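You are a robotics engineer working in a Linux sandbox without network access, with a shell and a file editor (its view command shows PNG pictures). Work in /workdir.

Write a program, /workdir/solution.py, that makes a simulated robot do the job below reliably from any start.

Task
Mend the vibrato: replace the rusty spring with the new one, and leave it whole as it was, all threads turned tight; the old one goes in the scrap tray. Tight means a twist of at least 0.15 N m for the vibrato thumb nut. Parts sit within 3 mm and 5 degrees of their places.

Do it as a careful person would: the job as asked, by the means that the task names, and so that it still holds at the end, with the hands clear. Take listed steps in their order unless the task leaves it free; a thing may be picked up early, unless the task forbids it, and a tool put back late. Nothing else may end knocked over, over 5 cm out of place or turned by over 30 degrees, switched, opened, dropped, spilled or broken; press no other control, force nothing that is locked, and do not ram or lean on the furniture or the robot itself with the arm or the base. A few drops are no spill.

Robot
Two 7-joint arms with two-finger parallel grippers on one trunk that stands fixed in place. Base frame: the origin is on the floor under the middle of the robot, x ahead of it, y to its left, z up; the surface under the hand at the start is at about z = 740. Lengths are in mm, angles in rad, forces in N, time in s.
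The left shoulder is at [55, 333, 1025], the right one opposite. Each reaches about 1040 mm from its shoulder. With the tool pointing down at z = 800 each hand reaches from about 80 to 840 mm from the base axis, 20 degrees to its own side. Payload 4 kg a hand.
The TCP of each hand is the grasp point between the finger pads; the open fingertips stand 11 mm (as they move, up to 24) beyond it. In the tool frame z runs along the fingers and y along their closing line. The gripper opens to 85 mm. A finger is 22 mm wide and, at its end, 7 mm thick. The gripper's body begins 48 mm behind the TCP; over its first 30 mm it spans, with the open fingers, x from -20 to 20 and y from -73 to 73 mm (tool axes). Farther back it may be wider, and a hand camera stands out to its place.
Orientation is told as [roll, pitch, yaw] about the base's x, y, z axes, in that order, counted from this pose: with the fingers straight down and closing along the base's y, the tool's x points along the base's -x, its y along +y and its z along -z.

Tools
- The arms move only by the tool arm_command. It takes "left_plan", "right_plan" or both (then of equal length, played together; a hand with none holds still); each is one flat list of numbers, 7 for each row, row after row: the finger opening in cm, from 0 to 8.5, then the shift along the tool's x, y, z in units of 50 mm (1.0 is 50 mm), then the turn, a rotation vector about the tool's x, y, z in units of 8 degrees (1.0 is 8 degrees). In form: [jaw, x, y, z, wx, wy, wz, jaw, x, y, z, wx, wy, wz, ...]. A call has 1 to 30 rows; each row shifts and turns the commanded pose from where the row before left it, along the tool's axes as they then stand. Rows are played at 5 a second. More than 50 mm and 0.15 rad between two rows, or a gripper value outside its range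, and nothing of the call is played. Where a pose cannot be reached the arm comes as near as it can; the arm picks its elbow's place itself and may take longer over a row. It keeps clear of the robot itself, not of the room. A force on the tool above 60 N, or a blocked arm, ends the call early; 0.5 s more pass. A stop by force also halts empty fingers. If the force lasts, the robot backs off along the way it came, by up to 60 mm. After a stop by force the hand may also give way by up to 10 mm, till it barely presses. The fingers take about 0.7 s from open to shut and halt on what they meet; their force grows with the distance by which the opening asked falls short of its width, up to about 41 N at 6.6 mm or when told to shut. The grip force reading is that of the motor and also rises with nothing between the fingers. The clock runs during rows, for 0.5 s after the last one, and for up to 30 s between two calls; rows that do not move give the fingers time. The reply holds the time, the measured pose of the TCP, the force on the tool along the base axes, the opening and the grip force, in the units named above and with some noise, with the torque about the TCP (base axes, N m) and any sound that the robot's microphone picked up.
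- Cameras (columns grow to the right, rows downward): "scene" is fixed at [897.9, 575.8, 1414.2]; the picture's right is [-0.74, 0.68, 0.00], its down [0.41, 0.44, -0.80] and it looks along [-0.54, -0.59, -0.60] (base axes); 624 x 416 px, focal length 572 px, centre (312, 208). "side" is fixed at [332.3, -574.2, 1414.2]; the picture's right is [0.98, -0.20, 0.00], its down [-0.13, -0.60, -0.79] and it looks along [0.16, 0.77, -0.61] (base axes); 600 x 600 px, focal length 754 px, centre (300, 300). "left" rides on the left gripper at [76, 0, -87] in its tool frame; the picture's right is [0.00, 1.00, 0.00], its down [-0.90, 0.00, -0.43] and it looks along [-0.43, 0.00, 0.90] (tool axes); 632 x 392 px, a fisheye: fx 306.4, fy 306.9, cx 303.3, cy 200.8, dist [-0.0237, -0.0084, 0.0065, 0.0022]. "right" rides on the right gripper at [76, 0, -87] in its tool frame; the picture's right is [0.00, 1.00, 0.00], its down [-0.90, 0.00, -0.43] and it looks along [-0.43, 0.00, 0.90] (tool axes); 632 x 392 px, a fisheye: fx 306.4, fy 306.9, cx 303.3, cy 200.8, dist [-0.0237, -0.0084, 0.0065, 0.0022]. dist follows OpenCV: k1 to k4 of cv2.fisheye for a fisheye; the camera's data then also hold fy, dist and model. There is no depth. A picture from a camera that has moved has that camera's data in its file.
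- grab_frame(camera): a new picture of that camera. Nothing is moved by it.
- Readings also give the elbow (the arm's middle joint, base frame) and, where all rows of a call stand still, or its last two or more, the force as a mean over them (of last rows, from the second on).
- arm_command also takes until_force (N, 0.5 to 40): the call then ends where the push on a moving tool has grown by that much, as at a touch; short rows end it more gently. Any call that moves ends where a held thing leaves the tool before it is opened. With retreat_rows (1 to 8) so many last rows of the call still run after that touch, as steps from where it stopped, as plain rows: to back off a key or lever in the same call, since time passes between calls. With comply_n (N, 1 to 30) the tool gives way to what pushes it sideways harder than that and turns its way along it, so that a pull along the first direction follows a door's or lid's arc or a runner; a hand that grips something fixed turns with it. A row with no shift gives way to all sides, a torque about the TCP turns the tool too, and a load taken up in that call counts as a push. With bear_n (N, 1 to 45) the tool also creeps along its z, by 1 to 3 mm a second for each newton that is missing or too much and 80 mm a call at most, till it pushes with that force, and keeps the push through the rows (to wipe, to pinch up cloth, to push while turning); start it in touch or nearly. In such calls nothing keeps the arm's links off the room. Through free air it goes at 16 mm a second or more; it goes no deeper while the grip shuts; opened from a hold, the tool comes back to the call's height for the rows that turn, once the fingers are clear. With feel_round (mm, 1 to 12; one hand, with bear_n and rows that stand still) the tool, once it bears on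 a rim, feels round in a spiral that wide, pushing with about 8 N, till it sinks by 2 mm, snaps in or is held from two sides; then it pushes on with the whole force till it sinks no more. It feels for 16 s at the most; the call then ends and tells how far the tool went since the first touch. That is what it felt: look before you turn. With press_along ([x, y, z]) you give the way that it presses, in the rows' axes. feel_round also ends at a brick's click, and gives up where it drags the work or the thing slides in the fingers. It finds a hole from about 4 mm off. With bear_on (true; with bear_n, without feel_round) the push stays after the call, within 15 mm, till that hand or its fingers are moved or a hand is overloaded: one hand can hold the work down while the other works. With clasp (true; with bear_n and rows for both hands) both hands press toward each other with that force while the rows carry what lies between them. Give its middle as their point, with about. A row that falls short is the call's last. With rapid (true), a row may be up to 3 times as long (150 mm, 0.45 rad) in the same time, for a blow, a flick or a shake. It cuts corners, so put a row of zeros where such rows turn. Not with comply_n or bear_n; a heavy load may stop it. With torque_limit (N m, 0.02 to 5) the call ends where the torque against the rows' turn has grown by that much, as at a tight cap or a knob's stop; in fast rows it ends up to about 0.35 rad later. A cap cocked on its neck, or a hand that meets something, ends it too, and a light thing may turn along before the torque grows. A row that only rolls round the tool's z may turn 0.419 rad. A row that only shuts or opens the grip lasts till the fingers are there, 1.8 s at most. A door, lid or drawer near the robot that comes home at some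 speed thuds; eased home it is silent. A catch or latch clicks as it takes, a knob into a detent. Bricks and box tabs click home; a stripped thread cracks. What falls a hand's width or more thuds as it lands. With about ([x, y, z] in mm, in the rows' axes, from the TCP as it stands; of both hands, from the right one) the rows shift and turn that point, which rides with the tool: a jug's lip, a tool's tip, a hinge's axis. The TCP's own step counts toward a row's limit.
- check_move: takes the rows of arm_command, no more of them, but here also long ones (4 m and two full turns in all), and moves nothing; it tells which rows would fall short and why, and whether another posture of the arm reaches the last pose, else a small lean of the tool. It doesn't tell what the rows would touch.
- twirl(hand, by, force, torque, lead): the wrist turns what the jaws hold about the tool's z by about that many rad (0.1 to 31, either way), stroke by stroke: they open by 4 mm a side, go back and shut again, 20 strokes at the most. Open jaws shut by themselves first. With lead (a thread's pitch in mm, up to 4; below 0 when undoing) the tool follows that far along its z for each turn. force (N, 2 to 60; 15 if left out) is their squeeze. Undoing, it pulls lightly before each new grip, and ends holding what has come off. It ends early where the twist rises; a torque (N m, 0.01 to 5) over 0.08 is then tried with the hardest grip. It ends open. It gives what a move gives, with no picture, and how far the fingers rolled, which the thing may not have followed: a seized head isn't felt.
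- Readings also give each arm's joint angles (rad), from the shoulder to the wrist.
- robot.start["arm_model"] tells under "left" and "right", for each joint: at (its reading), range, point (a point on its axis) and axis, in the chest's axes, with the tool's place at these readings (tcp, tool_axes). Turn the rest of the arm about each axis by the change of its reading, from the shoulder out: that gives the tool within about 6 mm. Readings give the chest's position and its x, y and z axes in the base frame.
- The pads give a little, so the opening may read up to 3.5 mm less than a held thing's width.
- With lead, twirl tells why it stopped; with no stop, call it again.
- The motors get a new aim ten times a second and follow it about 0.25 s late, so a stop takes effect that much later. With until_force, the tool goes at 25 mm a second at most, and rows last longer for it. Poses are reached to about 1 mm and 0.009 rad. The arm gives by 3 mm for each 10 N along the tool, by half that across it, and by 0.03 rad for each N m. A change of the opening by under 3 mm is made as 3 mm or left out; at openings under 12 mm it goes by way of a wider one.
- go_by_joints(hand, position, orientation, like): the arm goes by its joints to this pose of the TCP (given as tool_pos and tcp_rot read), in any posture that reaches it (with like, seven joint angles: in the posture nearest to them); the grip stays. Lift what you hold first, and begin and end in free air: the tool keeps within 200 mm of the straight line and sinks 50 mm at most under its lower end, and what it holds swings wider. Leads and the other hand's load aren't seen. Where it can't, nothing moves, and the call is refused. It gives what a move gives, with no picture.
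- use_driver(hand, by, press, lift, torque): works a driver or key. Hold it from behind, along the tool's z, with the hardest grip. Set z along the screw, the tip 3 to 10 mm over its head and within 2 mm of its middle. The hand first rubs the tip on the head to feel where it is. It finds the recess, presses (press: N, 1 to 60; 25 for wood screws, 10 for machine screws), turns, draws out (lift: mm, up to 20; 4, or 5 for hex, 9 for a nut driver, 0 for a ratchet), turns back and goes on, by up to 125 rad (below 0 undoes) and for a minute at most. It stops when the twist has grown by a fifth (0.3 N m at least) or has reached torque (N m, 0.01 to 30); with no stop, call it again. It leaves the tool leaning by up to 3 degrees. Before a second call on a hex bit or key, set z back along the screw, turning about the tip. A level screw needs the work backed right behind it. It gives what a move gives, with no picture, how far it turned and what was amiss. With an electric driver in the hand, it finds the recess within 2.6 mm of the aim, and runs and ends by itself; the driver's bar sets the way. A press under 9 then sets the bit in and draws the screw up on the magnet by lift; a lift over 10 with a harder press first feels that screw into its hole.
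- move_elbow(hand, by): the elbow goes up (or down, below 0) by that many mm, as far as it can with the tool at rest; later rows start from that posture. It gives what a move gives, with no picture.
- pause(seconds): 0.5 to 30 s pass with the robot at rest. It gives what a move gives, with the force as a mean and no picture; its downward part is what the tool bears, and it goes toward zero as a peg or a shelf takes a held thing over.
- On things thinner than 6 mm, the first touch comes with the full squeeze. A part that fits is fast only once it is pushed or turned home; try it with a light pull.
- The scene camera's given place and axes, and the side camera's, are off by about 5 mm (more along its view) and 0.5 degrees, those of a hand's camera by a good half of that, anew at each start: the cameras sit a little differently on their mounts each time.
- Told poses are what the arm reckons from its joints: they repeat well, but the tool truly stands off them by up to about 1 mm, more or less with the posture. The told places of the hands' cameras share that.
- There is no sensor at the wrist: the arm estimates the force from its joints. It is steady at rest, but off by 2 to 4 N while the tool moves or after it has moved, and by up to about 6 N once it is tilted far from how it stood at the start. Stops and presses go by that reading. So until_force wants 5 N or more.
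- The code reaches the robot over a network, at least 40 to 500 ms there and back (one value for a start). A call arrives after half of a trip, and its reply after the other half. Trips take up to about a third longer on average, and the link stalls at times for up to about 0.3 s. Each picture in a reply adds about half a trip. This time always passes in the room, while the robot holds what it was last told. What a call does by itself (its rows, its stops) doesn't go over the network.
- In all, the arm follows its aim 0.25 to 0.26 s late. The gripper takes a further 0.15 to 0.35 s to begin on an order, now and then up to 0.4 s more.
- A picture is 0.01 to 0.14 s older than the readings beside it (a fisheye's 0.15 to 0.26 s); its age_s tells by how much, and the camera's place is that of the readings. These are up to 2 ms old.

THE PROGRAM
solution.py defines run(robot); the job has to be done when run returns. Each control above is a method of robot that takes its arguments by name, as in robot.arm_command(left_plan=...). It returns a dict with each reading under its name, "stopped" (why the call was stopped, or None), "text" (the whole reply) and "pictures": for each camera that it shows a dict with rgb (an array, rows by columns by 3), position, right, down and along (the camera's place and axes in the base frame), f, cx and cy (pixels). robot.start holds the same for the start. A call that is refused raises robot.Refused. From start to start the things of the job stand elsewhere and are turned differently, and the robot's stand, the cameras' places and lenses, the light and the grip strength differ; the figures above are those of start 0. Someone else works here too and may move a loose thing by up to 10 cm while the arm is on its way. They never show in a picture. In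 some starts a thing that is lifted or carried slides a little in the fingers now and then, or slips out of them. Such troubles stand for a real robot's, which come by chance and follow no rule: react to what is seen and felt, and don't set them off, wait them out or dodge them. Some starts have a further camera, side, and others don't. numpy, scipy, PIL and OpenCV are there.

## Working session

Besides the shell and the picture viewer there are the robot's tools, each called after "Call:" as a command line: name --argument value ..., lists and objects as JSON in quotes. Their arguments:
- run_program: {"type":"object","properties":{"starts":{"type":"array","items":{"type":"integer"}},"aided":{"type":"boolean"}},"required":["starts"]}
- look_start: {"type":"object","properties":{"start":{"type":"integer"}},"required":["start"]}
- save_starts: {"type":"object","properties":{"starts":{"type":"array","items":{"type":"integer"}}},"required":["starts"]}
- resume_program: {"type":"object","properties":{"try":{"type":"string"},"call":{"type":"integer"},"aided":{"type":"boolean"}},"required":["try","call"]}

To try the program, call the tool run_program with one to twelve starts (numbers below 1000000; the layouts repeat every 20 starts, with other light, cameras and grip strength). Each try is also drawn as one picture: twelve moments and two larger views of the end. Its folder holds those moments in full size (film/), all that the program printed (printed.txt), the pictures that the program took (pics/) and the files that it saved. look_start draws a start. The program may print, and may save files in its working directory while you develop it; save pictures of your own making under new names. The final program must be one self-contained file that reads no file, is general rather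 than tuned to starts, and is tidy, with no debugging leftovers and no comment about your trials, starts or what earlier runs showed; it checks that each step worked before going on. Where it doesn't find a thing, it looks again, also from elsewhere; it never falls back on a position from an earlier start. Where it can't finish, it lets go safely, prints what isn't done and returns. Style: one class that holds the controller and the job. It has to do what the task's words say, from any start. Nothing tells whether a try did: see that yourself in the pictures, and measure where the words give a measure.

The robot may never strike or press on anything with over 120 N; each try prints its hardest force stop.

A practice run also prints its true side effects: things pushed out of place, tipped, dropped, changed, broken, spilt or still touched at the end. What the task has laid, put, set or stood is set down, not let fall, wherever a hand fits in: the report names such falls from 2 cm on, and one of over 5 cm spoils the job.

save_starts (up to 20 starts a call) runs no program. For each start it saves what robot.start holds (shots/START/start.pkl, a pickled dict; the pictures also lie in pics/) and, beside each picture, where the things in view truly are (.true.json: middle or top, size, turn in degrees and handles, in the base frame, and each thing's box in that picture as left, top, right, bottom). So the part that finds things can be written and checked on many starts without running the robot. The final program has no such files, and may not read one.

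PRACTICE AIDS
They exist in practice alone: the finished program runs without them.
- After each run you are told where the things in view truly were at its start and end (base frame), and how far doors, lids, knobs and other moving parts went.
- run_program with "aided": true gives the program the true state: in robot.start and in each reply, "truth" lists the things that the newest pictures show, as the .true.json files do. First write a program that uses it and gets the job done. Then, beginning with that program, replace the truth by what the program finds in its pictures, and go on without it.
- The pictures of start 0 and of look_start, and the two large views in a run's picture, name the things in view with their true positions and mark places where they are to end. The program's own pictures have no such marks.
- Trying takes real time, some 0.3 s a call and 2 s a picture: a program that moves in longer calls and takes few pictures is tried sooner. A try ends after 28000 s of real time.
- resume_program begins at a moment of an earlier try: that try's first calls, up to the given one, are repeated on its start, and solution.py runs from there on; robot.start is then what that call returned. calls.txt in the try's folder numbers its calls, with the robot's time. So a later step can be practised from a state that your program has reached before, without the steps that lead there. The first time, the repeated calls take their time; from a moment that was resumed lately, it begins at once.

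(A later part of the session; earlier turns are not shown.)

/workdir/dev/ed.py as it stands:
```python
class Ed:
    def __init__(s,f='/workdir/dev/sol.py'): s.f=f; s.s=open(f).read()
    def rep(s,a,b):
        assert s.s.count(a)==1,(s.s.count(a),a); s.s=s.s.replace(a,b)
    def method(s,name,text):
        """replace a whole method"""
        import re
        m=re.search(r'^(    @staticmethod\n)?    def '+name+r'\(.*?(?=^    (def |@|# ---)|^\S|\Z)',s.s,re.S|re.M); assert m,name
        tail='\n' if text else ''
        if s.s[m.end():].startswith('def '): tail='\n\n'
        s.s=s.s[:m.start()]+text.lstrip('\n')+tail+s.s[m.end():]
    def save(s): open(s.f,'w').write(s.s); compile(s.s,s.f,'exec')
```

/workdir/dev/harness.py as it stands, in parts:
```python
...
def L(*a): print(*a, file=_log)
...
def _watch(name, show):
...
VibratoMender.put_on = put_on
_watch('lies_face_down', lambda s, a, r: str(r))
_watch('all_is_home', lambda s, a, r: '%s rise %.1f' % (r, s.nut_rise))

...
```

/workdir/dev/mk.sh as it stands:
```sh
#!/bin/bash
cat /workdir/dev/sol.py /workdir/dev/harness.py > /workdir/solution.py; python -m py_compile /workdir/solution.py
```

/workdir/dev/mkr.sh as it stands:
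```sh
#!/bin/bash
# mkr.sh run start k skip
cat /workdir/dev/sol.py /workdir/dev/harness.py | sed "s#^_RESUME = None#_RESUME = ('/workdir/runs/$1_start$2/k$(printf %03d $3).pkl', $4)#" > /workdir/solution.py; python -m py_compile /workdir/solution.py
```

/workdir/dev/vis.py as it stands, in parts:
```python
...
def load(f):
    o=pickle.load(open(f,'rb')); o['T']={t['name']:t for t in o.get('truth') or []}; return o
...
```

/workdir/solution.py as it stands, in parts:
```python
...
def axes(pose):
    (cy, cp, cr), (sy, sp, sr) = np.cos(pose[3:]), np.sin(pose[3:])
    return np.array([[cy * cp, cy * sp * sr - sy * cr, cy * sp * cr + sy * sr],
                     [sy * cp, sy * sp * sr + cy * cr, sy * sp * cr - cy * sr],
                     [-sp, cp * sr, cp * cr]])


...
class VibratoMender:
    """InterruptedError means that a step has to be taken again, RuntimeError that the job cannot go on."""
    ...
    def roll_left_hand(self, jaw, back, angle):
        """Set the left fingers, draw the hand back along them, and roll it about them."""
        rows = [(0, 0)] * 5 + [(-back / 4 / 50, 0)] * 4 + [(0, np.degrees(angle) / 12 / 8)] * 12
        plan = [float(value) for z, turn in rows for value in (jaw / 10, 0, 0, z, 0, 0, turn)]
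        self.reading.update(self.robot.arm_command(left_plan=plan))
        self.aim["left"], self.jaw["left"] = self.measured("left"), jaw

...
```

```bash
cd /workdir/dev; ls ../runs | tail -5; grep -n -E 'turn_over|roll_left' ../runs/032_start2014/log.txt | cut -c1-260; python - <<'EOF'
import pickle
s=pickle.load(open('/workdir/shots/0/start.pkl','rb'))
print(s['arm_model']['left']['range'])
EOF
```

```text
029_start2023
029_start2025
030_start2014
031_start2014
032_start2014
48:111 t216 travel<turn_over<fetch r arm [371.3 70.9 870.4 | 91.7 0.1 -0.2] F [-0.6, -1.1, -2.0] w 14.9 q7 -2.494     
49:112 t218 travel<turn_over<fetch r arm [468.2 101.1 912.2 | 90.3 -25.1 0.1] F [0.4, 0.8, -1.9] w 14.0 q7 -2.089     
50:113 t219 turn_over<fetch<get_hold_of l arm [467.6 271.1 966.7 | 90.5 64.9 0.3] F [-0.7, -1.5, -4.1] w 40.0 q7 1.365     
51:114 t224 turn_over<fetch<get_hold_of l arm [467.6 180.5 923.8 | 90.6 64.9 0.4] F [-1.8, -0.3, -2.1] w 40.0 q7 1.318     
52:115 t226 turn_over<fetch<get_hold_of l arm [467.8 180.6 923.9 | 90.6 64.9 0.3] F [-1.9, -0.4, -2.3] w 15.1 q7 1.318     
53:116 t228 let_go<turn_over<fetch r arm [468.1 101.1 912.4 | 90.2 -25.1 0.1] F [0.1, 0.4, -1.2] w 28.1 q7 -2.091     
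54:117 t228 turn_over<fetch<get_hold_of r arm [468.7 88.2 939.7 | 90.2 -25.1 0.1] F [0.4, -0.3, -0.8] w 28.1 q7 -2.084     
55:118 t234 roll_left_hand<turn_over<fetch l arm [467.8 181.5 925.9 | -34.3 -50.0 -48.1] F [-0.1, -0.9, -3.6] w 15.1 q7 3.065 STOP stopped in row 20 (left hand): the arm was blocked (upper arm on something outside); the commanded pose is now SHORT   
56:119 t236 turn_over<fetch<get_hold_of r arm [467.9 103.7 906.0 | 90.2 -25.1 0.2] F [-1.7, 0.2, -0.7] w 28.1 q7 -2.084     
57:120 t238 close_on<turn_over<fetch r arm [468.7 103.5 906.4 | 89.8 -25.1 0.2] F [1.0, 0.3, -0.2] w 15.7 q7 -2.089     
59:121 t243 roll_left_hand<turn_over<fetch l arm [468.2 244.7 956.1 | 146.3 49.6 48.6] F [-1.3, -1.8, -3.1] w 39.7 q7 0.951     
60:122 t246 turn_over<fetch<get_hold_of l arm [467.5 271.5 926.7 | 88.6 65.0 -1.2] F [-0.6, -2.7, -3.3] w 0.0 q7 1.389     
[[-3.05433, 3.05433], [-2.19911, 2.19911], [-3.05433, 3.05433], [0.03491, 2.53073], [-3.05433, 3.05433], [-2.04204, 2.04204], [-3.05433, 3.05433]]
```

```bash
cd /workdir/dev; cat > /tmp/e1.py <<'EOF'
from ed import Ed
e=Ed()
e.rep("""        away, rolled = self.aim["left"], 0.0
""","""        away, wrist = self.aim["left"], self.reading["left_joint angles"][6]
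""")
e.rep("""            rolled = np.copysign(np.pi, self.reading["left_joint angles"][6])
            self.roll_left_hand(8, 0, rolled)
""","""            self.roll_left_hand(8, 0, -np.copysign(np.pi, wrist))
""")
e.rep("""            self.roll_left_hand(40, 70, -rolled)
""","""            self.roll_left_hand(40, 70, wrist - self.reading["left_joint angles"][6])
""")
e.save()
EOF
python - <<'EOF'
import sys; sys.path.insert(0,'.'); exec(open('/tmp/e1.py').read())
EOF
./mkr.sh 029 2014 82 3; grep -n '^_RESUME' ../solution.py
```

```text
1531:_RESUME = ('/workdir/runs/029_start2014/k082.pkl', 3)
```

Call:
resume_program --try "029_start2014" --call 82

```text
start 2014: the program ran to its end; ended at 655 s after 202 calls; force stops 0; side effects: none; picture: runs/033_start2014/film.png
truly, at the start (base frame, mm): spring middle [486.0, -210.0, 766.0], turned 123.0 degrees; spring cap middle [470.0, 5.0, 818.0], turned -90.0 degrees; vibrato handle middle [470.0, 53.0, 824.0], turned -90.0 degrees; vibrato thumb nut middle [470.0, 5.0, 833.0], turned -90.0 degrees; rusty spring middle [470.0, 5.0, 802.0], turned -90.0 degrees; scrap tray top [401.0, -200.0, 757.0], turned -90.0 degrees; spring vibrato middle [496.0, 10.0, 793.0], turned -90.0 degrees; vibrato work board middle [476.0, 35.0, 750.0], turned -90.0 degrees; red scrap dish middle [401.0, -200.0, 766.0], turned -90.0 degrees; vibrato leaflet middle [787.0, -127.0, 873.0], turned -97.0 degrees; flannel middle [765.0, 334.0, 760.0], its own corners [[760.0, 436.0, 741.0], [699.0, 326.0, 742.0], [770.0, 210.0, 754.0], [835.0, 430.0, 741.0]], 30% lying open
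truly, at the end (base frame, mm): spring middle [464.0, 4.0, 802.0], turned 121.0 degrees; spring cap middle [464.0, 4.0, 818.0], turned -94.0 degrees; vibrato handle middle [465.0, 52.0, 824.0], turned -91.0 degrees; vibrato thumb nut middle [464.0, 4.0, 833.0], turned 27.0 degrees; rusty spring middle [400.0, -201.0, 770.0], turned -90.0 degrees; scrap tray top [401.0, -200.0, 757.0], turned -90.0 degrees; spring vibrato middle [490.0, 9.0, 793.0], turned -90.0 degrees; vibrato work board middle [476.0, 35.0, 750.0], turned -90.0 degrees; red scrap dish middle [401.0, -200.0, 766.0], turned -90.0 degrees; flannel middle [765.0, 334.0, 760.0], its own corners [[760.0, 436.0, 741.0], [699.0, 326.0, 742.0], [770.0, 210.0, 754.0], [835.0, 430.0, 741.0]], 30% lying open; vibrato leaflet middle [787.0, -127.0, 873.0], turned -97.0 degrees
Trying again: the tray is not where it was.
The vibrato is mended.
```

```bash
cd /workdir/dev; grep -n -E 'turn_over|roll_left|face_down' ../runs/033_start2014/log.txt | cut -c1-200; sed -n 465,826p sol.py
```

```text
21:   > lies_face_down False
46:   > lies_face_down True
48:111 t216 travel<turn_over<fetch r arm [370.9 72.4 869.6 | 91.3 0.0 -0.2] F [-0.9, -1.4, -2.2] w 14.9 q7 -2.505     
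49:112 t218 travel<turn_over<fetch r arm [468.7 102.4 911.4 | 90.3 -25.0 0.1] F [0.1, 0.7, -1.3] w 14.9 q7 -2.094     
50:113 t219 turn_over<fetch<get_hold_of l arm [467.8 271.6 966.6 | 90.5 64.9 0.3] F [0.7, -1.5, -2.7] w 40.0 q7 1.367     
51:114 t224 turn_over<fetch<get_hold_of l arm [467.9 180.7 924.4 | 90.6 64.9 0.4] F [-1.3, -1.8, -3.0] w 40.0 q7 1.318     
52:115 t226 turn_over<fetch<get_hold_of l arm [468.1 180.9 924.4 | 90.5 64.8 0.3] F [-1.0, -2.1, -3.1] w 15.7 q7 1.318     
53:116 t227 let_go<turn_over<fetch r arm [468.3 102.4 911.5 | 90.3 -24.9 0.1] F [0.0, 0.1, -0.4] w 27.5 q7 -2.096     
54:117 t228 turn_over<fetch<get_hold_of r arm [467.9 89.7 938.6 | 90.3 -25.0 0.0] F [-0.9, 1.4, -1.2] w 27.5 q7 -2.089     
55:118 t233 roll_left_hand<turn_over<fetch l arm [468.3 180.8 924.2 | -89.5 -64.7 -0.3] F [0.6, -0.9, -2.7] w 15.7 q7 -0.735     
56:119 t235 turn_over<fetch<get_hold_of r arm [468.6 105.9 905.0 | 90.3 -24.9 0.1] F [0.8, 0.1, 0.2] w 27.5 q7 -2.089     
57:120 t237 close_on<turn_over<fetch r arm [468.4 105.7 904.8 | 89.9 -24.9 0.1] F [0.7, 0.4, -0.5] w 14.3 q7 -2.098     
59:121 t242 roll_left_hand<turn_over<fetch l arm [468.1 243.9 953.9 | 164.9 29.1 60.7] F [-1.9, -0.1, -0.1] w 39.7 q7 0.864     
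60:122 t245 turn_over<fetch<get_hold_of l arm [468.0 272.7 926.1 | 90.4 65.2 0.4] F [-1.4, -1.7, -2.6] w 0.0 q7 1.592     
83:   > lies_face_down False
222:   > lies_face_down False
    @staticmethod
    def project(view, points, mount=None):
        mount = view.mount if mount is None else mount
        seen = ((points - view.eye) @ view.axes - mount[:3]) @ Rotation.from_rotvec(mount[3:]).as_matrix()
        radius = np.hypot(seen[..., 0], seen[..., 1]) + 1e-9
        angle = np.minimum(np.arctan2(radius, seen[..., 2]), 1.5)
        bent = angle * np.polyval([*view.bend[::-1], 1.0], angle ** 2) / radius
        return seen[..., :2] * bent[..., None] * view.focal + view.centre

    def covered(self, view, bodies, grow=0):
        """The pixels behind these convex bodies."""
        mask = np.zeros(view.light.shape, np.uint8)
        for points in bodies:
            edge = outline(points, np.zeros(6), view.eye)[0] if points[:, Z].max() < view.eye[Z] - 40 else points
            cv2.fillConvexPoly(mask, cv2.convexHull(np.round(self.project(view, edge)).astype(np.int32)), 1)
        return cv2.dilate(mask, np.ones((2 * grow + 1, 2 * grow + 1), np.uint8)) > 0

    def make_view(self, picture, hand="right"):
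        red, green, blue = cv2.split(cv2.GaussianBlur(picture["rgb"].astype(np.float32), (0, 0), 0.7))
        light = red + green + blue + 30
        view = SimpleNamespace(
            eye=np.array(picture["position"]), axes=np.column_stack([picture[k] for k in ("right", "down", "along")]),
            focal=np.array([picture["f"], picture["fy"]]), centre=np.array([picture["cx"], picture["cy"]]),
            bend=picture["dist"], mount=self.mount if hand == "right" else np.zeros(6), light=light)
        other = "left" if hand == "right" else "right"
        bodies = [to_base(self.measured(hand), finger_points(self.reading[hand + "_grip_width"], k)) for k in (-1, 1)]
        bodies.append(to_base(self.measured(hand), slab(0, 0, 24, 40, 2, (44, 60))))
        others = to_base(self.measured(other), hand_points(self.jaw[other]))
        others = others[(others - view.eye) @ view.axes[:, 2] > 20]
        rows, columns = np.indices(light.shape)
        view.hidden = (self.covered(view, bodies + ([others] if len(others) > 3 else []), grow=4)
                       | (np.hypot(columns - view.centre[0], rows - view.centre[1]) > 1.04 * view.focal[0]))

        warmth, redness = (red - blue) / light, (red - green) / light
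        mat = ramp(warmth, -0.035, -0.07)
        table = ramp((green - (red + blue) / 2) / light, 0.012, 0.028) * ramp(redness, -0.01, -0.032)
        thing = (1 - mat) * (1 - table)
        no_glare = ramp(red / (cv2.dilate(red, np.ones((13, 13), np.uint8)) + 1), 0.6, 0.85)
        sample = mat >= min(0.9, mat.max())
        view.mat_light = np.median(light[sample])
        shade = light / view.mat_light
        pale = ramp(shade, 0.85, 1.1)
        no_shadow = np.maximum(pale, ramp(warmth - np.median(warmth[sample]), 0.075, 0.1))
        grey = 100 * thing * no_shadow * ramp(warmth + 0.04 * ramp(shade, 1.3, 1.6), 0.10, 0.07)
        view.features = {
            "warm": red - blue, "cool": blue - red, "bright": green, "dark": -green,
            "mat": 100 * mat, "table": 100 * table,
            "grey": grey, "dark grey": grey * ramp(shade, 1.7, 1.3),
            "pale grey": grey if self.held else grey * pale * ramp(warmth, 0.06, 0.04),
            "brass": 100 * thing * ramp(redness, 0.125, 0.085) * ramp(red / view.mat_light, 0.2, 0.3)
                     * np.maximum(ramp(warmth, 0.05, 0.11), ramp(red / view.mat_light, 0.36, 0.48) * no_glare),
            "rust": 100 * ramp(warmth, 0.06, 0.14) * ramp(blue / view.mat_light, 0.34, 0.26)
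                    * ramp(green - blue - (0.05 + 0.1 * ramp(shade, 0.5, 0.8)) * (red - blue), -1, 5),
            "red": 100 * ramp(redness, 0.16, 0.22)}
        for image in view.features.values():
            image[view.hidden] = np.nan
        return view

    def look(self):
        self.reading.update(self.robot.grab_frame(camera="right"))
        view = self.make_view(self.reading["pictures"]["right"])
        self.check_still_held()
        if self.board is not None and not self.held:
            self.map_ground(view)
        return view

    def plan_view(self, view, image, height, every=1):
        """The image as it falls on the level plane at this height."""
        grid = GRID[::every, ::every]
        pixels = self.project(view, np.dstack([grid, np.full(grid.shape[:2], height)])).astype(np.float32)
        return cv2.remap(image, pixels[..., 0], pixels[..., 1], cv2.INTER_LINEAR, borderValue=np.nan)

    def map_ground(self, view):
        """Note where the mat is bare, and where the leaflet or something unseen may stand."""
        mat = self.plan_view(view, view.features["mat"], self.site[Z])
        table = self.plan_view(view, view.features["table"], self.site[Z] - BOARD_HEIGHT)
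        steep = np.linalg.norm(GRID - view.eye[:2], axis=-1) < view.eye[Z] - self.site[Z]
        self.bare_mat = np.where(steep & np.isfinite(mat), mat > 50, self.bare_mat | (mat > 50) & ~self.low_ground)
        self.low_ground |= (mat > 50) | (table > 50)
        tall = ~self.low_ground & (GRID[..., X] > self.site[X]) & (self.distance_map([self.board]) > 0)
        core = cv2.distanceTransform(tall.astype(np.uint8), cv2.DIST_L2, 5) > 25
        tall = (tall & (cv2.distanceTransform((~core).astype(np.uint8), cv2.DIST_L2, 5) < 36)).astype(np.uint8)
        self.wall_distance = CELL * (cv2.distanceTransform(1 - tall, cv2.DIST_L2, 5)
                                     - cv2.distanceTransform(tall, cv2.DIST_L2, 5))

    def fit(self, model, pose, views, free, reaches=(8, 5, 3, 3), calibrate=False):
        """Move a model until its outline lies on the pictures' edges. Gives the pose and the share of edges met."""
        free = [*free, *(range(6, 12) if calibrate else ()), 12]
        spread = np.array([15, 15, 15, 0.4, 0.4, 0.4, 4, 4, 4, 0.01, 0.01, 0.01, 0.4])[free]
        for reach in reaches:
            marks, in_sight = [], 0
            for view, (points, feature) in product(views, model):
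                middle, behind, ahead = outline(points, pose, view.eye)
                pixels = self.project(view, to_base(pose, middle))
                along = self.project(view, to_base(pose, ahead)) - self.project(view, to_base(pose, behind))
                normals = along[:, ::-1] * (-1, 1) / (np.linalg.norm(along, axis=1, keepdims=True) + 1e-9)
                offsets, found, seen = edge_offsets(view.features[feature], pixels, normals, reach)
                near = view.focal[0] / np.linalg.norm(to_base(pose, points.mean(axis=0)) - view.eye)
                marks.append((view, middle[found], (pixels + normals * offsets[:, None])[found], normals[found], near))
                in_sight += seen.sum()
            if sum(len(mark[1]) for mark in marks) < 8:
                return pose, 0.0

            def misses(change):
                moved, blur = shifted(pose, *change[:6]), np.clip(change[12], -1.5, 1.5)
                return blur + np.concatenate([
                    ((self.project(shot, to_base(moved, own), shot.mount + change[6:12]) - edge) * normal).sum(axis=1)
                    for shot, own, edge, normal, _ in marks])

            change = np.zeros(13)
            miss = misses(change)
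            slope = np.column_stack([(misses(1e-3 * np.eye(13)[i]) - miss) / 1e-3 for i in free])
            pull = np.r_[np.zeros(6), self.mount, 0][free]
            for _ in range(6):
                weight = 1 / (1 + ((miss + slope @ change[free]) / (reach / 5)) ** 2)
                change[free] = -np.linalg.solve(slope.T @ (slope * weight[:, None]) + np.diag(spread ** -2.0),
                                                slope.T @ (miss * weight) + pull / spread ** 2)
            miss = misses(change)
            pose = shifted(pose, *change[:6])
            self.mount += change[6:12]
        allowed = np.concatenate([np.full(len(mark[1]), max(1.1, 0.9 * mark[4])) for mark in marks])
        return pose, float((np.abs(miss) < allowed).sum() / max(in_sight, 14))

    # ------------------------------------------------- finding the vibrato

    def match(self, views, level, layers, boxes, pattern, allowed=True):
        """The level pose at which a pattern is best met, and how well.

        Each layer is a feature and its height. From the distances to the boxes, the pattern tells for each
        layer where the feature should be high and where low.
        """
        images = [sum(np.nan_to_num(self.plan_view(view, view.features[feature], level + height, 2) / 50 - 1)
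                      for view in views) / len(views) for feature, height in layers]
        span = np.arange(-45, 46) * 2 * CELL
        around = np.stack(np.meshgrid(span, span), axis=-1).reshape(-1, 2)
        matches = []
        for yaw in np.radians(np.arange(0, 360, 3)):
            masks = pattern(*self.distances(around, self.boxes(make_pose((0, 0, 0), yaw), boxes)).T)
            kernels = [(high / high.sum() - low / low.sum()).reshape(len(span), -1) for high, low in masks]
            score = allowed * sum(cv2.filter2D(image, -1, kernel.astype(np.float32), borderType=cv2.BORDER_CONSTANT)
                                  for image, kernel in zip(images, kernels)).ravel()
            matches.append((make_pose((*GRID[::2, ::2].reshape(-1, 2)[score.argmax()], level), yaw), score.max()))
        return max(matches, key=lambda match: match[1])

    def spot_vibrato(self, views):
        """Rough pose: a block on the mat, with the bright plate toward one end. None if there is none."""
        def pattern(block, plate):
            return ((block > 0) & (block < 24), (block < 0) & (block > -24)), (plate < 0, (plate > 0) & (block < 0))

        level = TABLE_Z + BOARD_HEIGHT if self.site is None else self.site[Z]
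        pose, score = self.match(views, level, [("mat", 30), ("brass", 36)], VIBRATO_BOXES[:2], pattern)
        return pose if score > 0.9 else None

    def find_vibrato(self):
        views = [self.make_view(self.reading["pictures"][hand], hand) for hand in ("right", "left")]
        self.stand_by("left", 0)
        self.stand_by("right", 85)
        for position in (None, (420, -50, 1040), (420, 150, 1040), (420, -250, 1040)):
            if position:
                self.move(self.unwound(make_pose(position)), wait=1)
                views = [self.look()]
            for view in views:
                self.site = self.spot_vibrato([view])
                if self.site is not None:
                    return
        raise RuntimeError("the vibrato is nowhere to be seen")

    def survey(self):
        """Look at the vibrato from four sides, which also tells how the camera sits on the hand."""
        for _ in range(4):
            views = []
            sides = [(-20, -20, 1), (15, -25, 0), (10, 0, 3), (0, 0, 2)]
            hands = [self.unwound(shifted(self.site, x, y, 150, yaw=-k * QUARTER + 2 * QUARTER)) for x, y, k in sides]
            for hand in sorted(hands, key=lambda pose: -pose[YAW]):
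                self.move(hand, 85, wait=1)
                views.append(self.look())
            rough = self.spot_vibrato(views)
            if rough is None:
                rough = self.spot_vibrato(views[-1:])
            if rough is not None:
                self.mount[:] = 0
                self.site, share = self.fit(VIBRATO + NUT_IN_PLACE, rough, views, (X, Y, Z, YAW),
                                            (12, 8, 5, 3, 3), calibrate=True)
                if share > 0.7:
                    return views
        raise RuntimeError("the vibrato could not be measured")

    def measure_nut_top(self, first_try=3.0):
        """Touch the top of the nut with the fingertips and give its height."""
        nominal = raised(self.site, THINGS[NUT].level + THINGS[NUT].height + finger_reach(12))
        nominal[YAW] = self.aim["right"][YAW]
        self.move_fully(raised(nominal, 25), 12, wait=1)
        self.move(raised(nominal, first_try), step=4, until_force=10)
        height = self.lower(raised(nominal, -14), step=1.0)
        self.move_fully(raised(nominal, 40))
        if height is None:
            raise InterruptedError("the nut is not where it was seen")
        return height - finger_reach(self.reading["right_grip_width"])

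    def take_stock(self):
        """Measure the vibrato and the board, and make sure that the new spring and the tray are there."""
        views = self.survey()
        level = self.measure_nut_top(first_try=12.0) - THINGS[NUT].level - THINGS[NUT].height
        self.mount[:3] += (0, 0, level - self.site[Z]) @ views[0].axes
        self.site[Z] = level
        self.move_fully(self.unwound(shifted(self.site, 0, 0, 190)), 85)
        self.move_fully(self.unwound(shifted(self.site, -90, 0, 190)), wait=1)
        views.append(self.look())
        self.site, _ = self.fit(VIBRATO + NUT_IN_PLACE, self.site, views, (X, Y, YAW), (5, 3, 3), calibrate=True)

        mat = np.any([self.plan_view(view, view.features["mat"], level) > 50 for view in views], axis=0)
        mat = cv2.morphologyEx(mat.astype(np.uint8), cv2.MORPH_OPEN, np.ones((5, 5), np.uint8))
        _, labels, stats, _ = cv2.connectedComponentsWithStats(mat)
        mat = GRID[labels == 1 + stats[1:, cv2.CC_STAT_AREA].argmax()]
        centre, size, angle = cv2.minAreaRect(mat.astype(np.float32))
        self.board = (*centre, np.radians(angle), size[0] / 2 + 4, size[1] / 2 + 4, level)
        for view in views:
            self.map_ground(view)
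        for name in (TRAY, NEW):
            seen = [found for view in views[-2:] for found in self.detect(name, view)]
            self.loose[name] = max(seen, key=lambda found: found[1])[0] if seen else self.find(name)

    def check_vibrato(self):
        """Measure the vibrato again and keep the rest under its handle. Tells whether both have stayed put."""
        for attempt in range(4):
            view = self.look()
            for start in (self.site, None):
                start = self.spot_vibrato([view]) if start is None else start
                if start is None:
                    continue
                site, share = self.fit(VIBRATO, start, [view], (X, Y, YAW))
                if share > 0.6:
                    site[YAW] = self.site[YAW] + wrap(site[YAW] - self.site[YAW])
                    moved, self.site = apart(site, self.site), site
                    if self.rest is not None and apart(shifted(site, 130), shifted(self.rest, 130)) < 5:
                        return moved < 2.5
                    self.set_rest()
                    return False
            self.travel(shifted(self.site, 0, 0, 150 + 15 * attempt))
        raise RuntimeError("the vibrato is no longer to be seen")

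    # ------------------------------------------------ finding loose things

    def model(self, name, view):
        """The thing's shape, with a feature made for it in this view: its colour, less what only looks like it."""
        image = view.features[THINGS[name].colour].copy()
        fixed = [to_base(self.site, slab(x, y, a - 3, b, 1, (top - 14, top))) for x, y, a, b, top in VIBRATO_BOXES[2:]]
        fixed += [to_base(self.on_stud(other), piece) for other in self.stack if other != HANDLE
                  for piece in THINGS[other].pieces]
        if name == HANDLE:
            image[self.covered(view, fixed + [to_base(self.site, slab(-12.9, -26, 76, 45, 13, (30, 36)))], 2)] = np.nan
        elif "grey" in THINGS[name].colour:
            brass = [to_base(self.site, VIBRATO[0][0])]
            if self.where(HANDLE) is not None:
                brass += [to_base(self.where(HANDLE), piece) for piece in THINGS[HANDLE].pieces]
            image[self.covered(view, brass, grow=3) & (view.light > 1.75 * view.mat_light)] = 0
            image[self.covered(view, fixed, grow=1)] = np.nan
        view.features[name] = image if name == HANDLE else solid(image)
        return [(HANDLE_FACE if name == HANDLE else THINGS[name].pieces[0], name)]

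    def resting(self, name, seen, view, yaw, pitch):
        """The pose of a thing that rests on something and whose middle lies on the ray to the seen point."""
        half = THINGS[name].width / 2 if pitch else THINGS[name].height / 2
        for floor in np.unique(self.floors(name != TRAY)[:, 5])[::-1]:
            position = view.eye + (seen - view.eye) * (floor + half - view.eye[Z]) / (seen[Z] - view.eye[Z])
            if self.support(position, name != TRAY) >= floor:
                break
        return make_pose(position, yaw, pitch)

    def detect(self, name, view):
        """All that may be this thing in the view, as (pose, share of its outline that is met), the best first."""
        thing, model = THINGS[name], self.model(name, view)
        height = self.site[Z] + thing.height / 2
        mask = (self.plan_view(view, view.features[name], height) > 50).astype(np.uint8)
        thinnest = {OLD: 5, NEW: 5, CAP: 1}.get(name, 3)
        mask = cv2.morphologyEx(mask, cv2.MORPH_OPEN, np.ones((thinnest, thinnest)))
        near_ground = cv2.dilate(self.low_ground.astype(np.uint8), np.ones((21, 21), np.uint8)) > 0
        area = {HANDLE: 2900, TRAY: 9300}.get(name) or np.pi * thing.width ** 2 / 4
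        diagonal = np.linalg.norm(np.ptp(np.vstack(thing.pieces), axis=0)[[X, Z]])
        taken = self.covered(view, [to_base(self.site, slot) for slot in SLOTS]
                             + [to_base(self.loose[other], piece) for other in self.loose.keys() - {name, TRAY}
                                for piece in THINGS[other].pieces])
        found = []
        for contour in cv2.findContours(mask, cv2.RETR_EXTERNAL, cv2.CHAIN_APPROX_NONE)[0]:
            points = GRID[contour[:, 0, 1], contour[:, 0, 0]].astype(np.float32)
            centre, size, angle = cv2.minAreaRect(points)
            seen = np.array([*centre, height])
            cell = self.cells(seen[None])
            on_board = self.distances(seen[None], [self.board])[0, 0] < 20
            if not 0.2 * area < cv2.contourArea(points) + 2 * len(points) < 5 * area or max(size) > 2 * diagonal:
                continue
            if not (on_board or near_ground[cell][0]) or self.wall_distance[cell][0] < 0 or seen[X] < NEAREST:
                continue
            yaw = np.radians(angle) + (QUARTER if size[1] > size[0] else 0)
            if name == HANDLE:
                starts = [shifted(self.resting(name, seen, view, yaw + turn, 0), -48) for turn in (0, np.pi)]
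            elif name == TRAY:
                starts = [self.resting(name, seen, view, yaw + turn, 0) for turn in (0, QUARTER)]
            else:
                starts = [self.resting(name, seen, view, 0, 0)]
                starts += [self.resting(name, seen, view, k * np.pi / 6, QUARTER) for k in range(6)]
            fits = [self.fit_resting(name, model, start, view, (14, 8, 5, 3, 3)) for start in starts]
            pose, share = max(fits, key=lambda fit: fit[1] + (self.coils_agree(fit[0], view) if name in (OLD, NEW)
                                                              else -0.08 * fit[0][PITCH]))
            shape = self.covered(view, [to_base(pose, piece) for piece in thing.pieces])
            if share > 0.4 and view.hidden[shape].mean() < 0.25 and taken[shape].mean() < 0.55:
                found.append((pose, share))
        return sorted(found, key=lambda fit: -fit[1])

    def coils_agree(self, pose, view):
        """How much the stripes in the picture speak for a spring that lies so, rather than for one that stands."""
        if pose[PITCH] == 0:
            return 0.0
        span = np.arange(-9, 9.1, 0.5)
        patch = np.dstack([*np.meshgrid(span, span), np.full((len(span), len(span)), 9)])
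        pixels = self.project(view, to_base(make_pose(pose[:3], pose[YAW]), patch)).astype(np.float32)
        stripes = cv2.remap(view.light, *cv2.split(pixels), cv2.INTER_LINEAR)
        across, along = np.square(np.gradient(stripes)).sum(axis=(1, 2))
        return (along - across) / (along + across + 1) - 0.4

    def fit_resting(self, name, model, pose, view, reaches=(8, 5, 3, 3), free=(X, Y)):
        """Fit a thing that keeps its height and its lean."""
        (points, feature), = model
        lying = abs(np.sin(pose[PITCH])) > 0.9
        lean = 0.0 if name == HANDLE else pose[PITCH]
        # Polished flanks mirror the ground and do not show.
        points = to_base(make_pose((0, 0, 0), 0, lean), points * ((0.73, 0.73, 1) if name == NEW and lying else 1))
        if name == NUT and lying:
            points = slab(0, 0, 5.4, 10, 3, (6.0,))
        elif name in (NUT, CAP) and not lying:
            points[:, Z] = np.maximum(points[:, Z], points[:, Z].max() - 2)
        if Y in free and (name in (HANDLE, TRAY) or lying):
            free += (YAW,)
        level, share = self.fit([(points, feature)], shifted(pose, pitch=-lean), [view], free, reaches)
        bodies = [to_base(level, piece) for piece in (THINGS[name].pieces if name == HANDLE else [points])]
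        image = view.features[name]
        inside, rim, around = (self.covered(view, bodies, grow) & np.isfinite(image) for grow in (0, 3, 6))
        inside, around = (image[mask].sum() / (mask.sum() + 10) for mask in (inside, around & ~rim))
        contrast = inside - 1.5 * around if name in (NUT, CAP) else inside
        return shifted(level, pitch=lean), share * ramp(contrast, 40, 70)

    def handle_on_vibrato(self):
        """The pose of a handle that lies or leans on the vibrato, from what sticks out beyond the plate, or None."""
        def pattern(bar):
            return [(bar < 0, (bar > 3) & (bar < 13))]

        views = [self.look_at(shifted(self.site, x, y), self.site[YAW] + turn, 190)
                 for x, y, turn in ((0, 30, -QUARTER), (-60, -26, 0), (0, -80, QUARTER))]
        model = [self.model(HANDLE, view) for view in views][0]
        near = self.distance_map(self.boxes(self.site, VIBRATO_BOXES[:1]))[::2, ::2].ravel() < 60
        fits = []
        for height in (5, 20, 35, 50, 65):
            rough, _ = self.match(views, self.site[Z] + height, [(HANDLE, 3)], [(0, 0, 89, 8, 0)], pattern, near)
            for turn, pitch in product((0, np.pi), (-0.22, 0, 0.22)):
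                start = shifted(shifted(rough, yaw=turn, pitch=pitch), -48)
                pose, share = self.fit(model, start, views, (X, Y, Z, YAW, PITCH), (14, 10, 6, 4, 3))
                bodies = [to_base(pose, piece) for piece in THINGS[HANDLE].pieces]
                inside = [view.features[HANDLE][self.covered(view, bodies)] for view in views]
                fill = min(np.nansum(pixels) / (np.isfinite(pixels).sum() + 50) for pixels in inside)
                fits.append((pose, share * ramp(fill, 40, 85) - 0.1 * self.failures_at(pose)))
        pose, score = max(fits, key=lambda fit: fit[1])
        return pose if score > 0.4 else None
```

```bash
cd /workdir/dev; cat > /tmp/e1.py <<'EOF'
from ed import Ed
e=Ed()
e.rep("""        away, wrist = self.aim["left"], self.reading["left_joint angles"][6]
""","""        away, sense = self.aim["left"], -np.copysign(1, self.reading["left_joint angles"][6])
""")
e.rep("""            self.roll_left_hand(8, 0, -np.copysign(np.pi, wrist))
""","""            self.roll_left_hand(8, 0, sense * np.pi)
""")
e.rep("""            self.roll_left_hand(40, 70, wrist - self.reading["left_joint angles"][6])
""","""            rolled = Rotation.from_matrix(axes(away).T @ axes(self.aim["left"])).magnitude()
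            self.roll_left_hand(40, 70, -sense * rolled)
""")
e.save()
e=Ed('/workdir/dev/harness.py')
e.rep("""_watch('lies_face_down', lambda s, a, r: str(r))
""","""_FLIP = False
_lfd = VibratoMender.lies_face_down
def lies_face_down(self, pose, view):
    r = _lfd(self, pose, view)
    if _FLIP and not hasattr(self, 'flipped'):
        self.flipped = True; L('!! INJECTED flip', r); return True
    return r
VibratoMender.lies_face_down = lies_face_down
_watch('lies_face_down', lambda s, a, r: str(r))
""")
e.save()
EOF
python - <<'EOF'
import sys; sys.path.insert(0,'.'); exec(open('/tmp/e1.py').read())
EOF
./mk.sh; sed -i 's/^_FLIP = False/_FLIP = True/' ../solution.py; grep -n '^_FLIP\|^_RESUME\|^_DROPS\|^_SAG' ../solution.py
python - <<'EOF'
import json,glob
for s in range(20):
    f=glob.glob('/workdir/shots/%d/pics/*scene.true.json'%s) or glob.glob('/workdir/shots/%d/**/*scene*.true.json'%s,recursive=True)
    t=json.load(open(f[0]))
    t=t if isinstance(t,list) else t.get('things',t)
    print(s,[(x['name'][:14],[int(v) for v in x.get('centre',x.get('middle',[0]))][:2]) for x in t if x['name'] in('vibrato thumb nut','red scrap dish','spring','vibrato leaflet')])
EOF
```

```text
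1453:_DROPS = 0
1518:_SAG = False
1528:_FLIP = True
1540:_RESUME = None
0 [('spring', [482, -58]), ('vibrato thumb ', [420, 155]), ('vibrato leafle', [735, 41]), ('red scrap dish', [351, -50])]
1 [('spring', [368, -131]), ('vibrato thumb ', [370, 5]), ('vibrato leafle', [706, -83]), ('red scrap dish', [273, 18])]
2 [('spring', [576, -90]), ('vibrato thumb ', [520, 155]), ('red scrap dish', [451, -50])]
3 [('spring', [559, -93]), ('vibrato thumb ', [370, 105]), ('red scrap dish', [367, -112]), ('vibrato leafle', [718, 81])]
4 [('spring', [532, -49]), ('vibrato thumb ', [420, 105]), ('red scrap dish', [485, -150]), ('vibrato leafle', [727, 83])]
5 [('spring', [541, -177]), ('vibrato thumb ', [370, 5]), ('red scrap dish', [301, -200]), ('vibrato leafle', [718, -22])]
6 [('spring', [601, -85]), ('vibrato thumb ', [470, 105]), ('red scrap dish', [474, -117]), ('vibrato leafle', [800, -25])]
7 [('spring', [464, -185]), ('vibrato thumb ', [420, 55]), ('red scrap dish', [351, -150]), ('vibrato leafle', [710, -40])]
8 [('spring', [533, -232]), ('vibrato thumb ', [420, 5]), ('red scrap dish', [426, -168]), ('vibrato leafle', [757, -114])]
9 [('spring', [541, -159]), ('vibrato thumb ', [420, -45]), ('red scrap dish', [351, -250]), ('vibrato leafle', [762, -165])]
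10 [('spring', [294, 59]), ('vibrato thumb ', [370, 55]), ('red scrap dish', [417, -192]), ('vibrato leafle', [695, -17])]
11 [('spring', [556, -58]), ('vibrato thumb ', [420, 5]), ('red scrap dish', [505, -257]), ('vibrato leafle', [733, -86])]
12 [('spring', [573, -104]), ('vibrato thumb ', [420, 5]), ('red scrap dish', [407, -170]), ('vibrato leafle', [771, -143])]
13 [('spring', [521, -195]), ('vibrato thumb ', [420, -45]), ('red scrap dish', [393, -210]), ('vibrato leafle', [720, -201])]
14 [('spring', [486, -210]), ('vibrato thumb ', [470, 5]), ('red scrap dish', [401, -200]), ('vibrato leafle', [787, -127])]
15 [('spring', [454, -160]), ('vibrato thumb ', [370, 55]), ('red scrap dish', [301, -150]), ('vibrato leafle', [680, 17])]
16 [('spring', [580, -152]), ('vibrato thumb ', [470, 105]), ('red scrap dish', [488, -90]), ('vibrato leafle', [759, 54])]
17 [('spring', [407, -217]), ('vibrato thumb ', [370, 5]), ('red scrap dish', [518, -151]), ('vibrato leafle', [707, -65])]
18 [('spring', [539, -152]), ('vibrato thumb ', [370, 5]), ('red scrap dish', [371, -186]), ('vibrato leafle', [703, -20])]
19 [('spring', [663, 18]), ('vibrato thumb ', [520, 105]), ('red scrap dish', [509, -92])]
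```

Call:
run_program --starts '[3002,3001,3009,3000,3019,3010]' --aided true

```text
start 3002: the program ran to its end; ended at 492 s after 252 calls; force stops 0; side effects: none; picture: runs/034_start3002/film.png
truly, at the start (base frame, mm): spring middle [576.0, -90.0, 766.0], turned -92.0 degrees; spring cap middle [520.0, 155.0, 818.0], turned -90.0 degrees; vibrato handle middle [520.0, 203.0, 824.0], turned -90.0 degrees; vibrato thumb nut middle [520.0, 155.0, 833.0], turned -90.0 degrees; rusty spring middle [520.0, 155.0, 802.0], turned -90.0 degrees; scrap tray top [451.0, -50.0, 757.0], turned -90.0 degrees; red scrap dish middle [451.0, -50.0, 766.0], turned -90.0 degrees; spring vibrato middle [546.0, 160.0, 793.0], turned -90.0 degrees; vibrato work board middle [526.0, 185.0, 750.0], turned -90.0 degrees
truly, at the end (base frame, mm): spring middle [518.0, 154.0, 802.0], turned -92.0 degrees; spring cap middle [519.0, 154.0, 818.0], turned -91.0 degrees; vibrato handle middle [518.0, 201.0, 816.0], turned -90.0 degrees; vibrato thumb nut middle [436.0, 97.0, 759.0], turned 174.0 degrees; rusty spring middle [450.0, -50.0, 770.0], turned -102.0 degrees; scrap tray top [451.0, -50.0, 757.0], turned -90.0 degrees; red scrap dish middle [451.0, -50.0, 766.0], turned -90.0 degrees; vibrato work board middle [526.0, 185.0, 750.0], turned -90.0 degrees; spring vibrato middle [545.0, 159.0, 793.0], turned -90.0 degrees; flannel middle [815.0, 483.0, 760.0], its own corners [[810.0, 586.0, 741.0], [749.0, 476.0, 742.0], [820.0, 359.0, 754.0], [885.0, 580.0, 741.0]], 30% lying open; vibrato leaflet middle [859.0, 89.0, 873.0], turned -89.0 degrees; care kit work board middle [566.0, 15.0, 576.0], turned -90.0 degrees
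Trying again: the handle slipped out of the fingers.
Stopped: the thumb nut is nowhere to be seen. Not done: screw the thumb nut on; tighten the thumb nut; leave the handle and the nut home.

start 3001: the program ran to its end; ended at 678 s after 298 calls; force stops 0; side effects: none; picture: runs/034_start3001/film.png
truly, at the start (base frame, mm): spring middle [368.0, -131.0, 766.0], turned 97.0 degrees; spring cap middle [370.0, 5.0, 818.0], turned -90.0 degrees; vibrato handle middle [370.0, 53.0, 824.0], turned -90.0 degrees; vibrato thumb nut middle [370.0, 5.0, 833.0], turned -90.0 degrees; rusty spring middle [370.0, 5.0, 802.0], turned -90.0 degrees; scrap tray top [273.0, 18.0, 757.0], turned 98.0 degrees; vibrato leaflet middle [706.0, -83.0, 873.0], turned -82.0 degrees; flannel middle [665.0, 333.0, 760.0], its own corners [[660.0, 436.0, 741.0], [599.0, 326.0, 742.0], [670.0, 209.0, 754.0], [735.0, 430.0, 741.0]], 30% lying open; spring vibrato middle [396.0, 10.0, 793.0], turned -90.0 degrees; vibrato work board middle [376.0, 35.0, 750.0], turned -90.0 degrees; red scrap dish middle [273.0, 18.0, 766.0], turned 98.0 degrees
truly, at the end (base frame, mm): spring middle [368.0, 8.0, 802.0], turned 76.0 degrees; spring cap middle [368.0, 7.0, 818.0], turned -93.0 degrees; vibrato handle middle [369.0, 54.0, 824.0], turned -91.0 degrees; vibrato thumb nut middle [369.0, 7.0, 833.0], turned 44.0 degrees; rusty spring middle [273.0, 18.0, 770.0], turned -81.0 degrees; scrap tray top [273.0, 18.0, 757.0], turned 98.0 degrees; spring vibrato middle [395.0, 12.0, 793.0], turned -91.0 degrees; vibrato work board middle [376.0, 35.0, 750.0], turned -90.0 degrees; red scrap dish middle [273.0, 18.0, 766.0], turned 98.0 degrees; flannel middle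 [665.0, 333.0, 760.0], its own corners [[660.0, 436.0, 741.0], [599.0, 326.0, 742.0], [670.0, 209.0, 754.0], [735.0, 430.0, 741.0]], 30% lying open; vibrato leaflet middle [706.0, -83.0, 873.0], turned -82.0 degrees
Trying again: the new spring did not sit well in the fingers.
The vibrato is mended.

start 3009: the program ran to its end; ended at 629 s after 286 calls; force stops 0; side effects: none; picture: runs/034_start3009/film.png
truly, at the start (base frame, mm): spring middle [541.0, -159.0, 766.0], turned 96.0 degrees; spring cap middle [420.0, -45.0, 818.0], turned -90.0 degrees; vibrato handle middle [420.0, 3.0, 824.0], turned -90.0 degrees; vibrato thumb nut middle [420.0, -45.0, 833.0], turned -90.0 degrees; rusty spring middle [420.0, -45.0, 802.0], turned -90.0 degrees; scrap tray top [351.0, -250.0, 757.0], turned -90.0 degrees; spring vibrato middle [446.0, -40.0, 793.0], turned -90.0 degrees; red scrap dish middle [351.0, -250.0, 766.0], turned -90.0 degrees; vibrato work board middle [426.0, -15.0, 750.0], turned -90.0 degrees; vibrato leaflet middle [762.0, -165.0, 873.0], turned -69.0 degrees; flannel middle [715.0, 284.0, 760.0], its own corners [[710.0, 386.0, 741.0], [649.0, 276.0, 742.0], [720.0, 159.0, 754.0], [785.0, 380.0, 741.0]], 30% lying open
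truly, at the end (base frame, mm): spring middle [420.0, -44.0, 802.0], turned 19.0 degrees; spring cap middle [420.0, -44.0, 818.0], turned -89.0 degrees; vibrato handle middle [421.0, 3.0, 824.0], turned -91.0 degrees; vibrato thumb nut middle [420.0, -44.0, 833.0], turned 169.0 degrees; rusty spring middle [351.0, -250.0, 770.0], turned -90.0 degrees; scrap tray top [351.0, -250.0, 757.0], turned -90.0 degrees; spring vibrato middle [446.0, -39.0, 793.0], turned -90.0 degrees; vibrato work board middle [426.0, -15.0, 750.0], turned -90.0 degrees; red scrap dish middle [351.0, -250.0, 766.0], turned -90.0 degrees; flannel middle [715.0, 284.0, 760.0], its own corners [[710.0, 386.0, 741.0], [649.0, 276.0, 742.0], [720.0, 159.0, 754.0], [785.0, 380.0, 741.0]], 30% lying open; vibrato leaflet middle [762.0, -165.0, 873.0], turned -69.0 degrees
Trying again: the tray is not where it was.
Trying again: the new spring is not where it was a moment ago.
The vibrato is mended.

start 3000: the program ran to its end; ended at 701 s after 316 calls; force stops 0; side effects: none; picture: runs/034_start3000/film.png
truly, at the start (base frame, mm): spring middle [482.0, -58.0, 766.0], turned 78.0 degrees; spring cap middle [420.0, 155.0, 818.0], turned -90.0 degrees; vibrato handle middle [420.0, 203.0, 824.0], turned -90.0 degrees; vibrato thumb nut middle [420.0, 155.0, 833.0], turned -90.0 degrees; rusty spring middle [420.0, 155.0, 802.0], turned -90.0 degrees; scrap tray top [351.0, -50.0, 757.0], turned -90.0 degrees; vibrato leaflet middle [735.0, 41.0, 873.0], turned -84.0 degrees; spring vibrato middle [446.0, 160.0, 793.0], turned -90.0 degrees; vibrato work board middle [426.0, 185.0, 750.0], turned -90.0 degrees; red scrap dish middle [351.0, -50.0, 766.0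], turned -90.0 degrees; flannel middle [715.0, 484.0, 760.0], its own corners [[710.0, 586.0, 741.0], [649.0, 476.0, 742.0], [720.0, 359.0, 754.0], [785.0, 580.0, 741.0]], 30% lying open
truly, at the end (base frame, mm): spring middle [421.0, 153.0, 802.0], turned 78.0 degrees; spring cap middle [420.0, 153.0, 818.0], turned -89.0 degrees; vibrato handle middle [420.0, 201.0, 824.0], turned -90.0 degrees; vibrato thumb nut middle [420.0, 154.0, 833.0], turned 51.0 degrees; rusty spring middle [351.0, -49.0, 770.0], turned -90.0 degrees; scrap tray top [351.0, -50.0, 757.0], turned -90.0 degrees; spring vibrato middle [446.0, 159.0, 793.0], turned -89.0 degrees; vibrato work board middle [426.0, 185.0, 750.0], turned -90.0 degrees; red scrap dish middle [351.0, -50.0, 766.0], turned -90.0 degrees; flannel middle [715.0, 484.0, 760.0], its own corners [[710.0, 586.0, 741.0], [649.0, 476.0, 742.0], [720.0, 359.0, 754.0], [785.0, 580.0, 741.0]], 30% lying open; vibrato leaflet middle [735.0, 41.0, 873.0], turned -84.0 degrees
Trying again: the handle slipped out of the fingers.
Trying again: the handle slipped out of the fingers.
Trying again: the thumb nut did not sit well in the fingers.
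The vibrato is mended.

start 3019: the program ran to its end; ended at 679 s after 300 calls; force stops 0; side effects: none; picture: runs/034_start3019/film.png
truly, at the start (base frame, mm): spring middle [663.0, 18.0, 766.0], turned -123.0 degrees; spring cap middle [520.0, 105.0, 818.0], turned -90.0 degrees; vibrato handle middle [520.0, 153.0, 824.0], turned -90.0 degrees; vibrato thumb nut middle [520.0, 105.0, 833.0], turned -90.0 degrees; rusty spring middle [520.0, 105.0, 802.0], turned -90.0 degrees; scrap tray top [509.0, -92.0, 757.0], turned -63.0 degrees; spring vibrato middle [546.0, 110.0, 793.0], turned -90.0 degrees; red scrap dish middle [509.0, -92.0, 766.0], turned -63.0 degrees; vibrato work board middle [526.0, 135.0, 750.0], turned -90.0 degrees
truly, at the end (base frame, mm): spring middle [518.0, 109.0, 802.0], turned 78.0 degrees; spring cap middle [518.0, 108.0, 818.0], turned -115.0 degrees; vibrato handle middle [519.0, 156.0, 824.0], turned -91.0 degrees; vibrato thumb nut middle [518.0, 108.0, 833.0], turned 52.0 degrees; rusty spring middle [510.0, -92.0, 770.0], turned -63.0 degrees; scrap tray top [509.0, -92.0, 757.0], turned -63.0 degrees; spring vibrato middle [544.0, 113.0, 793.0], turned -91.0 degrees; vibrato work board middle [526.0, 135.0, 750.0], turned -90.0 degrees; red scrap dish middle [509.0, -92.0, 766.0], turned -63.0 degrees; flannel middle [815.0, 433.0, 760.0], its own corners [[810.0, 536.0, 741.0], [749.0, 426.0, 742.0], [820.0, 309.0, 754.0], [885.0, 530.0, 741.0]], 30% lying open; vibrato leaflet middle [844.0, -35.0, 873.0], turned -97.0 degrees
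Trying again: the new spring is not where it was a moment ago.
Trying again: the handle slipped out of the fingers.
The vibrato is mended.

start 3010: the program ran to its end; ended at 670 s after 300 calls; force stops 0; side effects: none; picture: runs/034_start3010/film.png
truly, at the start (base frame, mm): spring middle [294.0, 59.0, 766.0], turned 98.0 degrees; spring cap middle [370.0, 55.0, 818.0], turned -90.0 degrees; vibrato handle middle [370.0, 103.0, 824.0], turned -90.0 degrees; vibrato thumb nut middle [370.0, 55.0, 833.0], turned -90.0 degrees; rusty spring middle [370.0, 55.0, 802.0], turned -90.0 degrees; scrap tray top [417.0, -192.0, 757.0], turned -19.0 degrees; red scrap dish middle [417.0, -192.0, 766.0], turned -19.0 degrees; vibrato leaflet middle [695.0, -17.0, 873.0], turned -82.0 degrees; spring vibrato middle [396.0, 60.0, 793.0], turned -90.0 degrees; vibrato work board middle [376.0, 85.0, 750.0], turned -90.0 degrees; flannel middle [665.0, 383.0, 760.0], its own corners [[660.0, 486.0, 741.0], [599.0, 376.0, 742.0], [670.0, 259.0, 754.0], [735.0, 480.0, 741.0]], 30% lying open
truly, at the end (base frame, mm): spring middle [371.0, 51.0, 802.0], turned 16.0 degrees; spring cap middle [371.0, 51.0, 818.0], turned -89.0 degrees; vibrato handle middle [370.0, 98.0, 824.0], turned -89.0 degrees; vibrato thumb nut middle [370.0, 51.0, 833.0], turned 31.0 degrees; rusty spring middle [419.0, -191.0, 770.0], turned -109.0 degrees; scrap tray top [417.0, -192.0, 757.0], turned -19.0 degrees; spring vibrato middle [396.0, 57.0, 793.0], turned -89.0 degrees; vibrato work board middle [376.0, 85.0, 750.0], turned -90.0 degrees; red scrap dish middle [417.0, -192.0, 766.0], turned -19.0 degrees; vibrato leaflet middle [695.0, -17.0, 873.0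], turned -82.0 degrees; flannel middle [665.0, 383.0, 760.0], its own corners [[660.0, 486.0, 741.0], [599.0, 376.0, 742.0], [670.0, 259.0, 754.0], [735.0, 480.0, 741.0]], 30% lying open
Trying again: the new spring is not where it was a moment ago.
The vibrato is mended.
```

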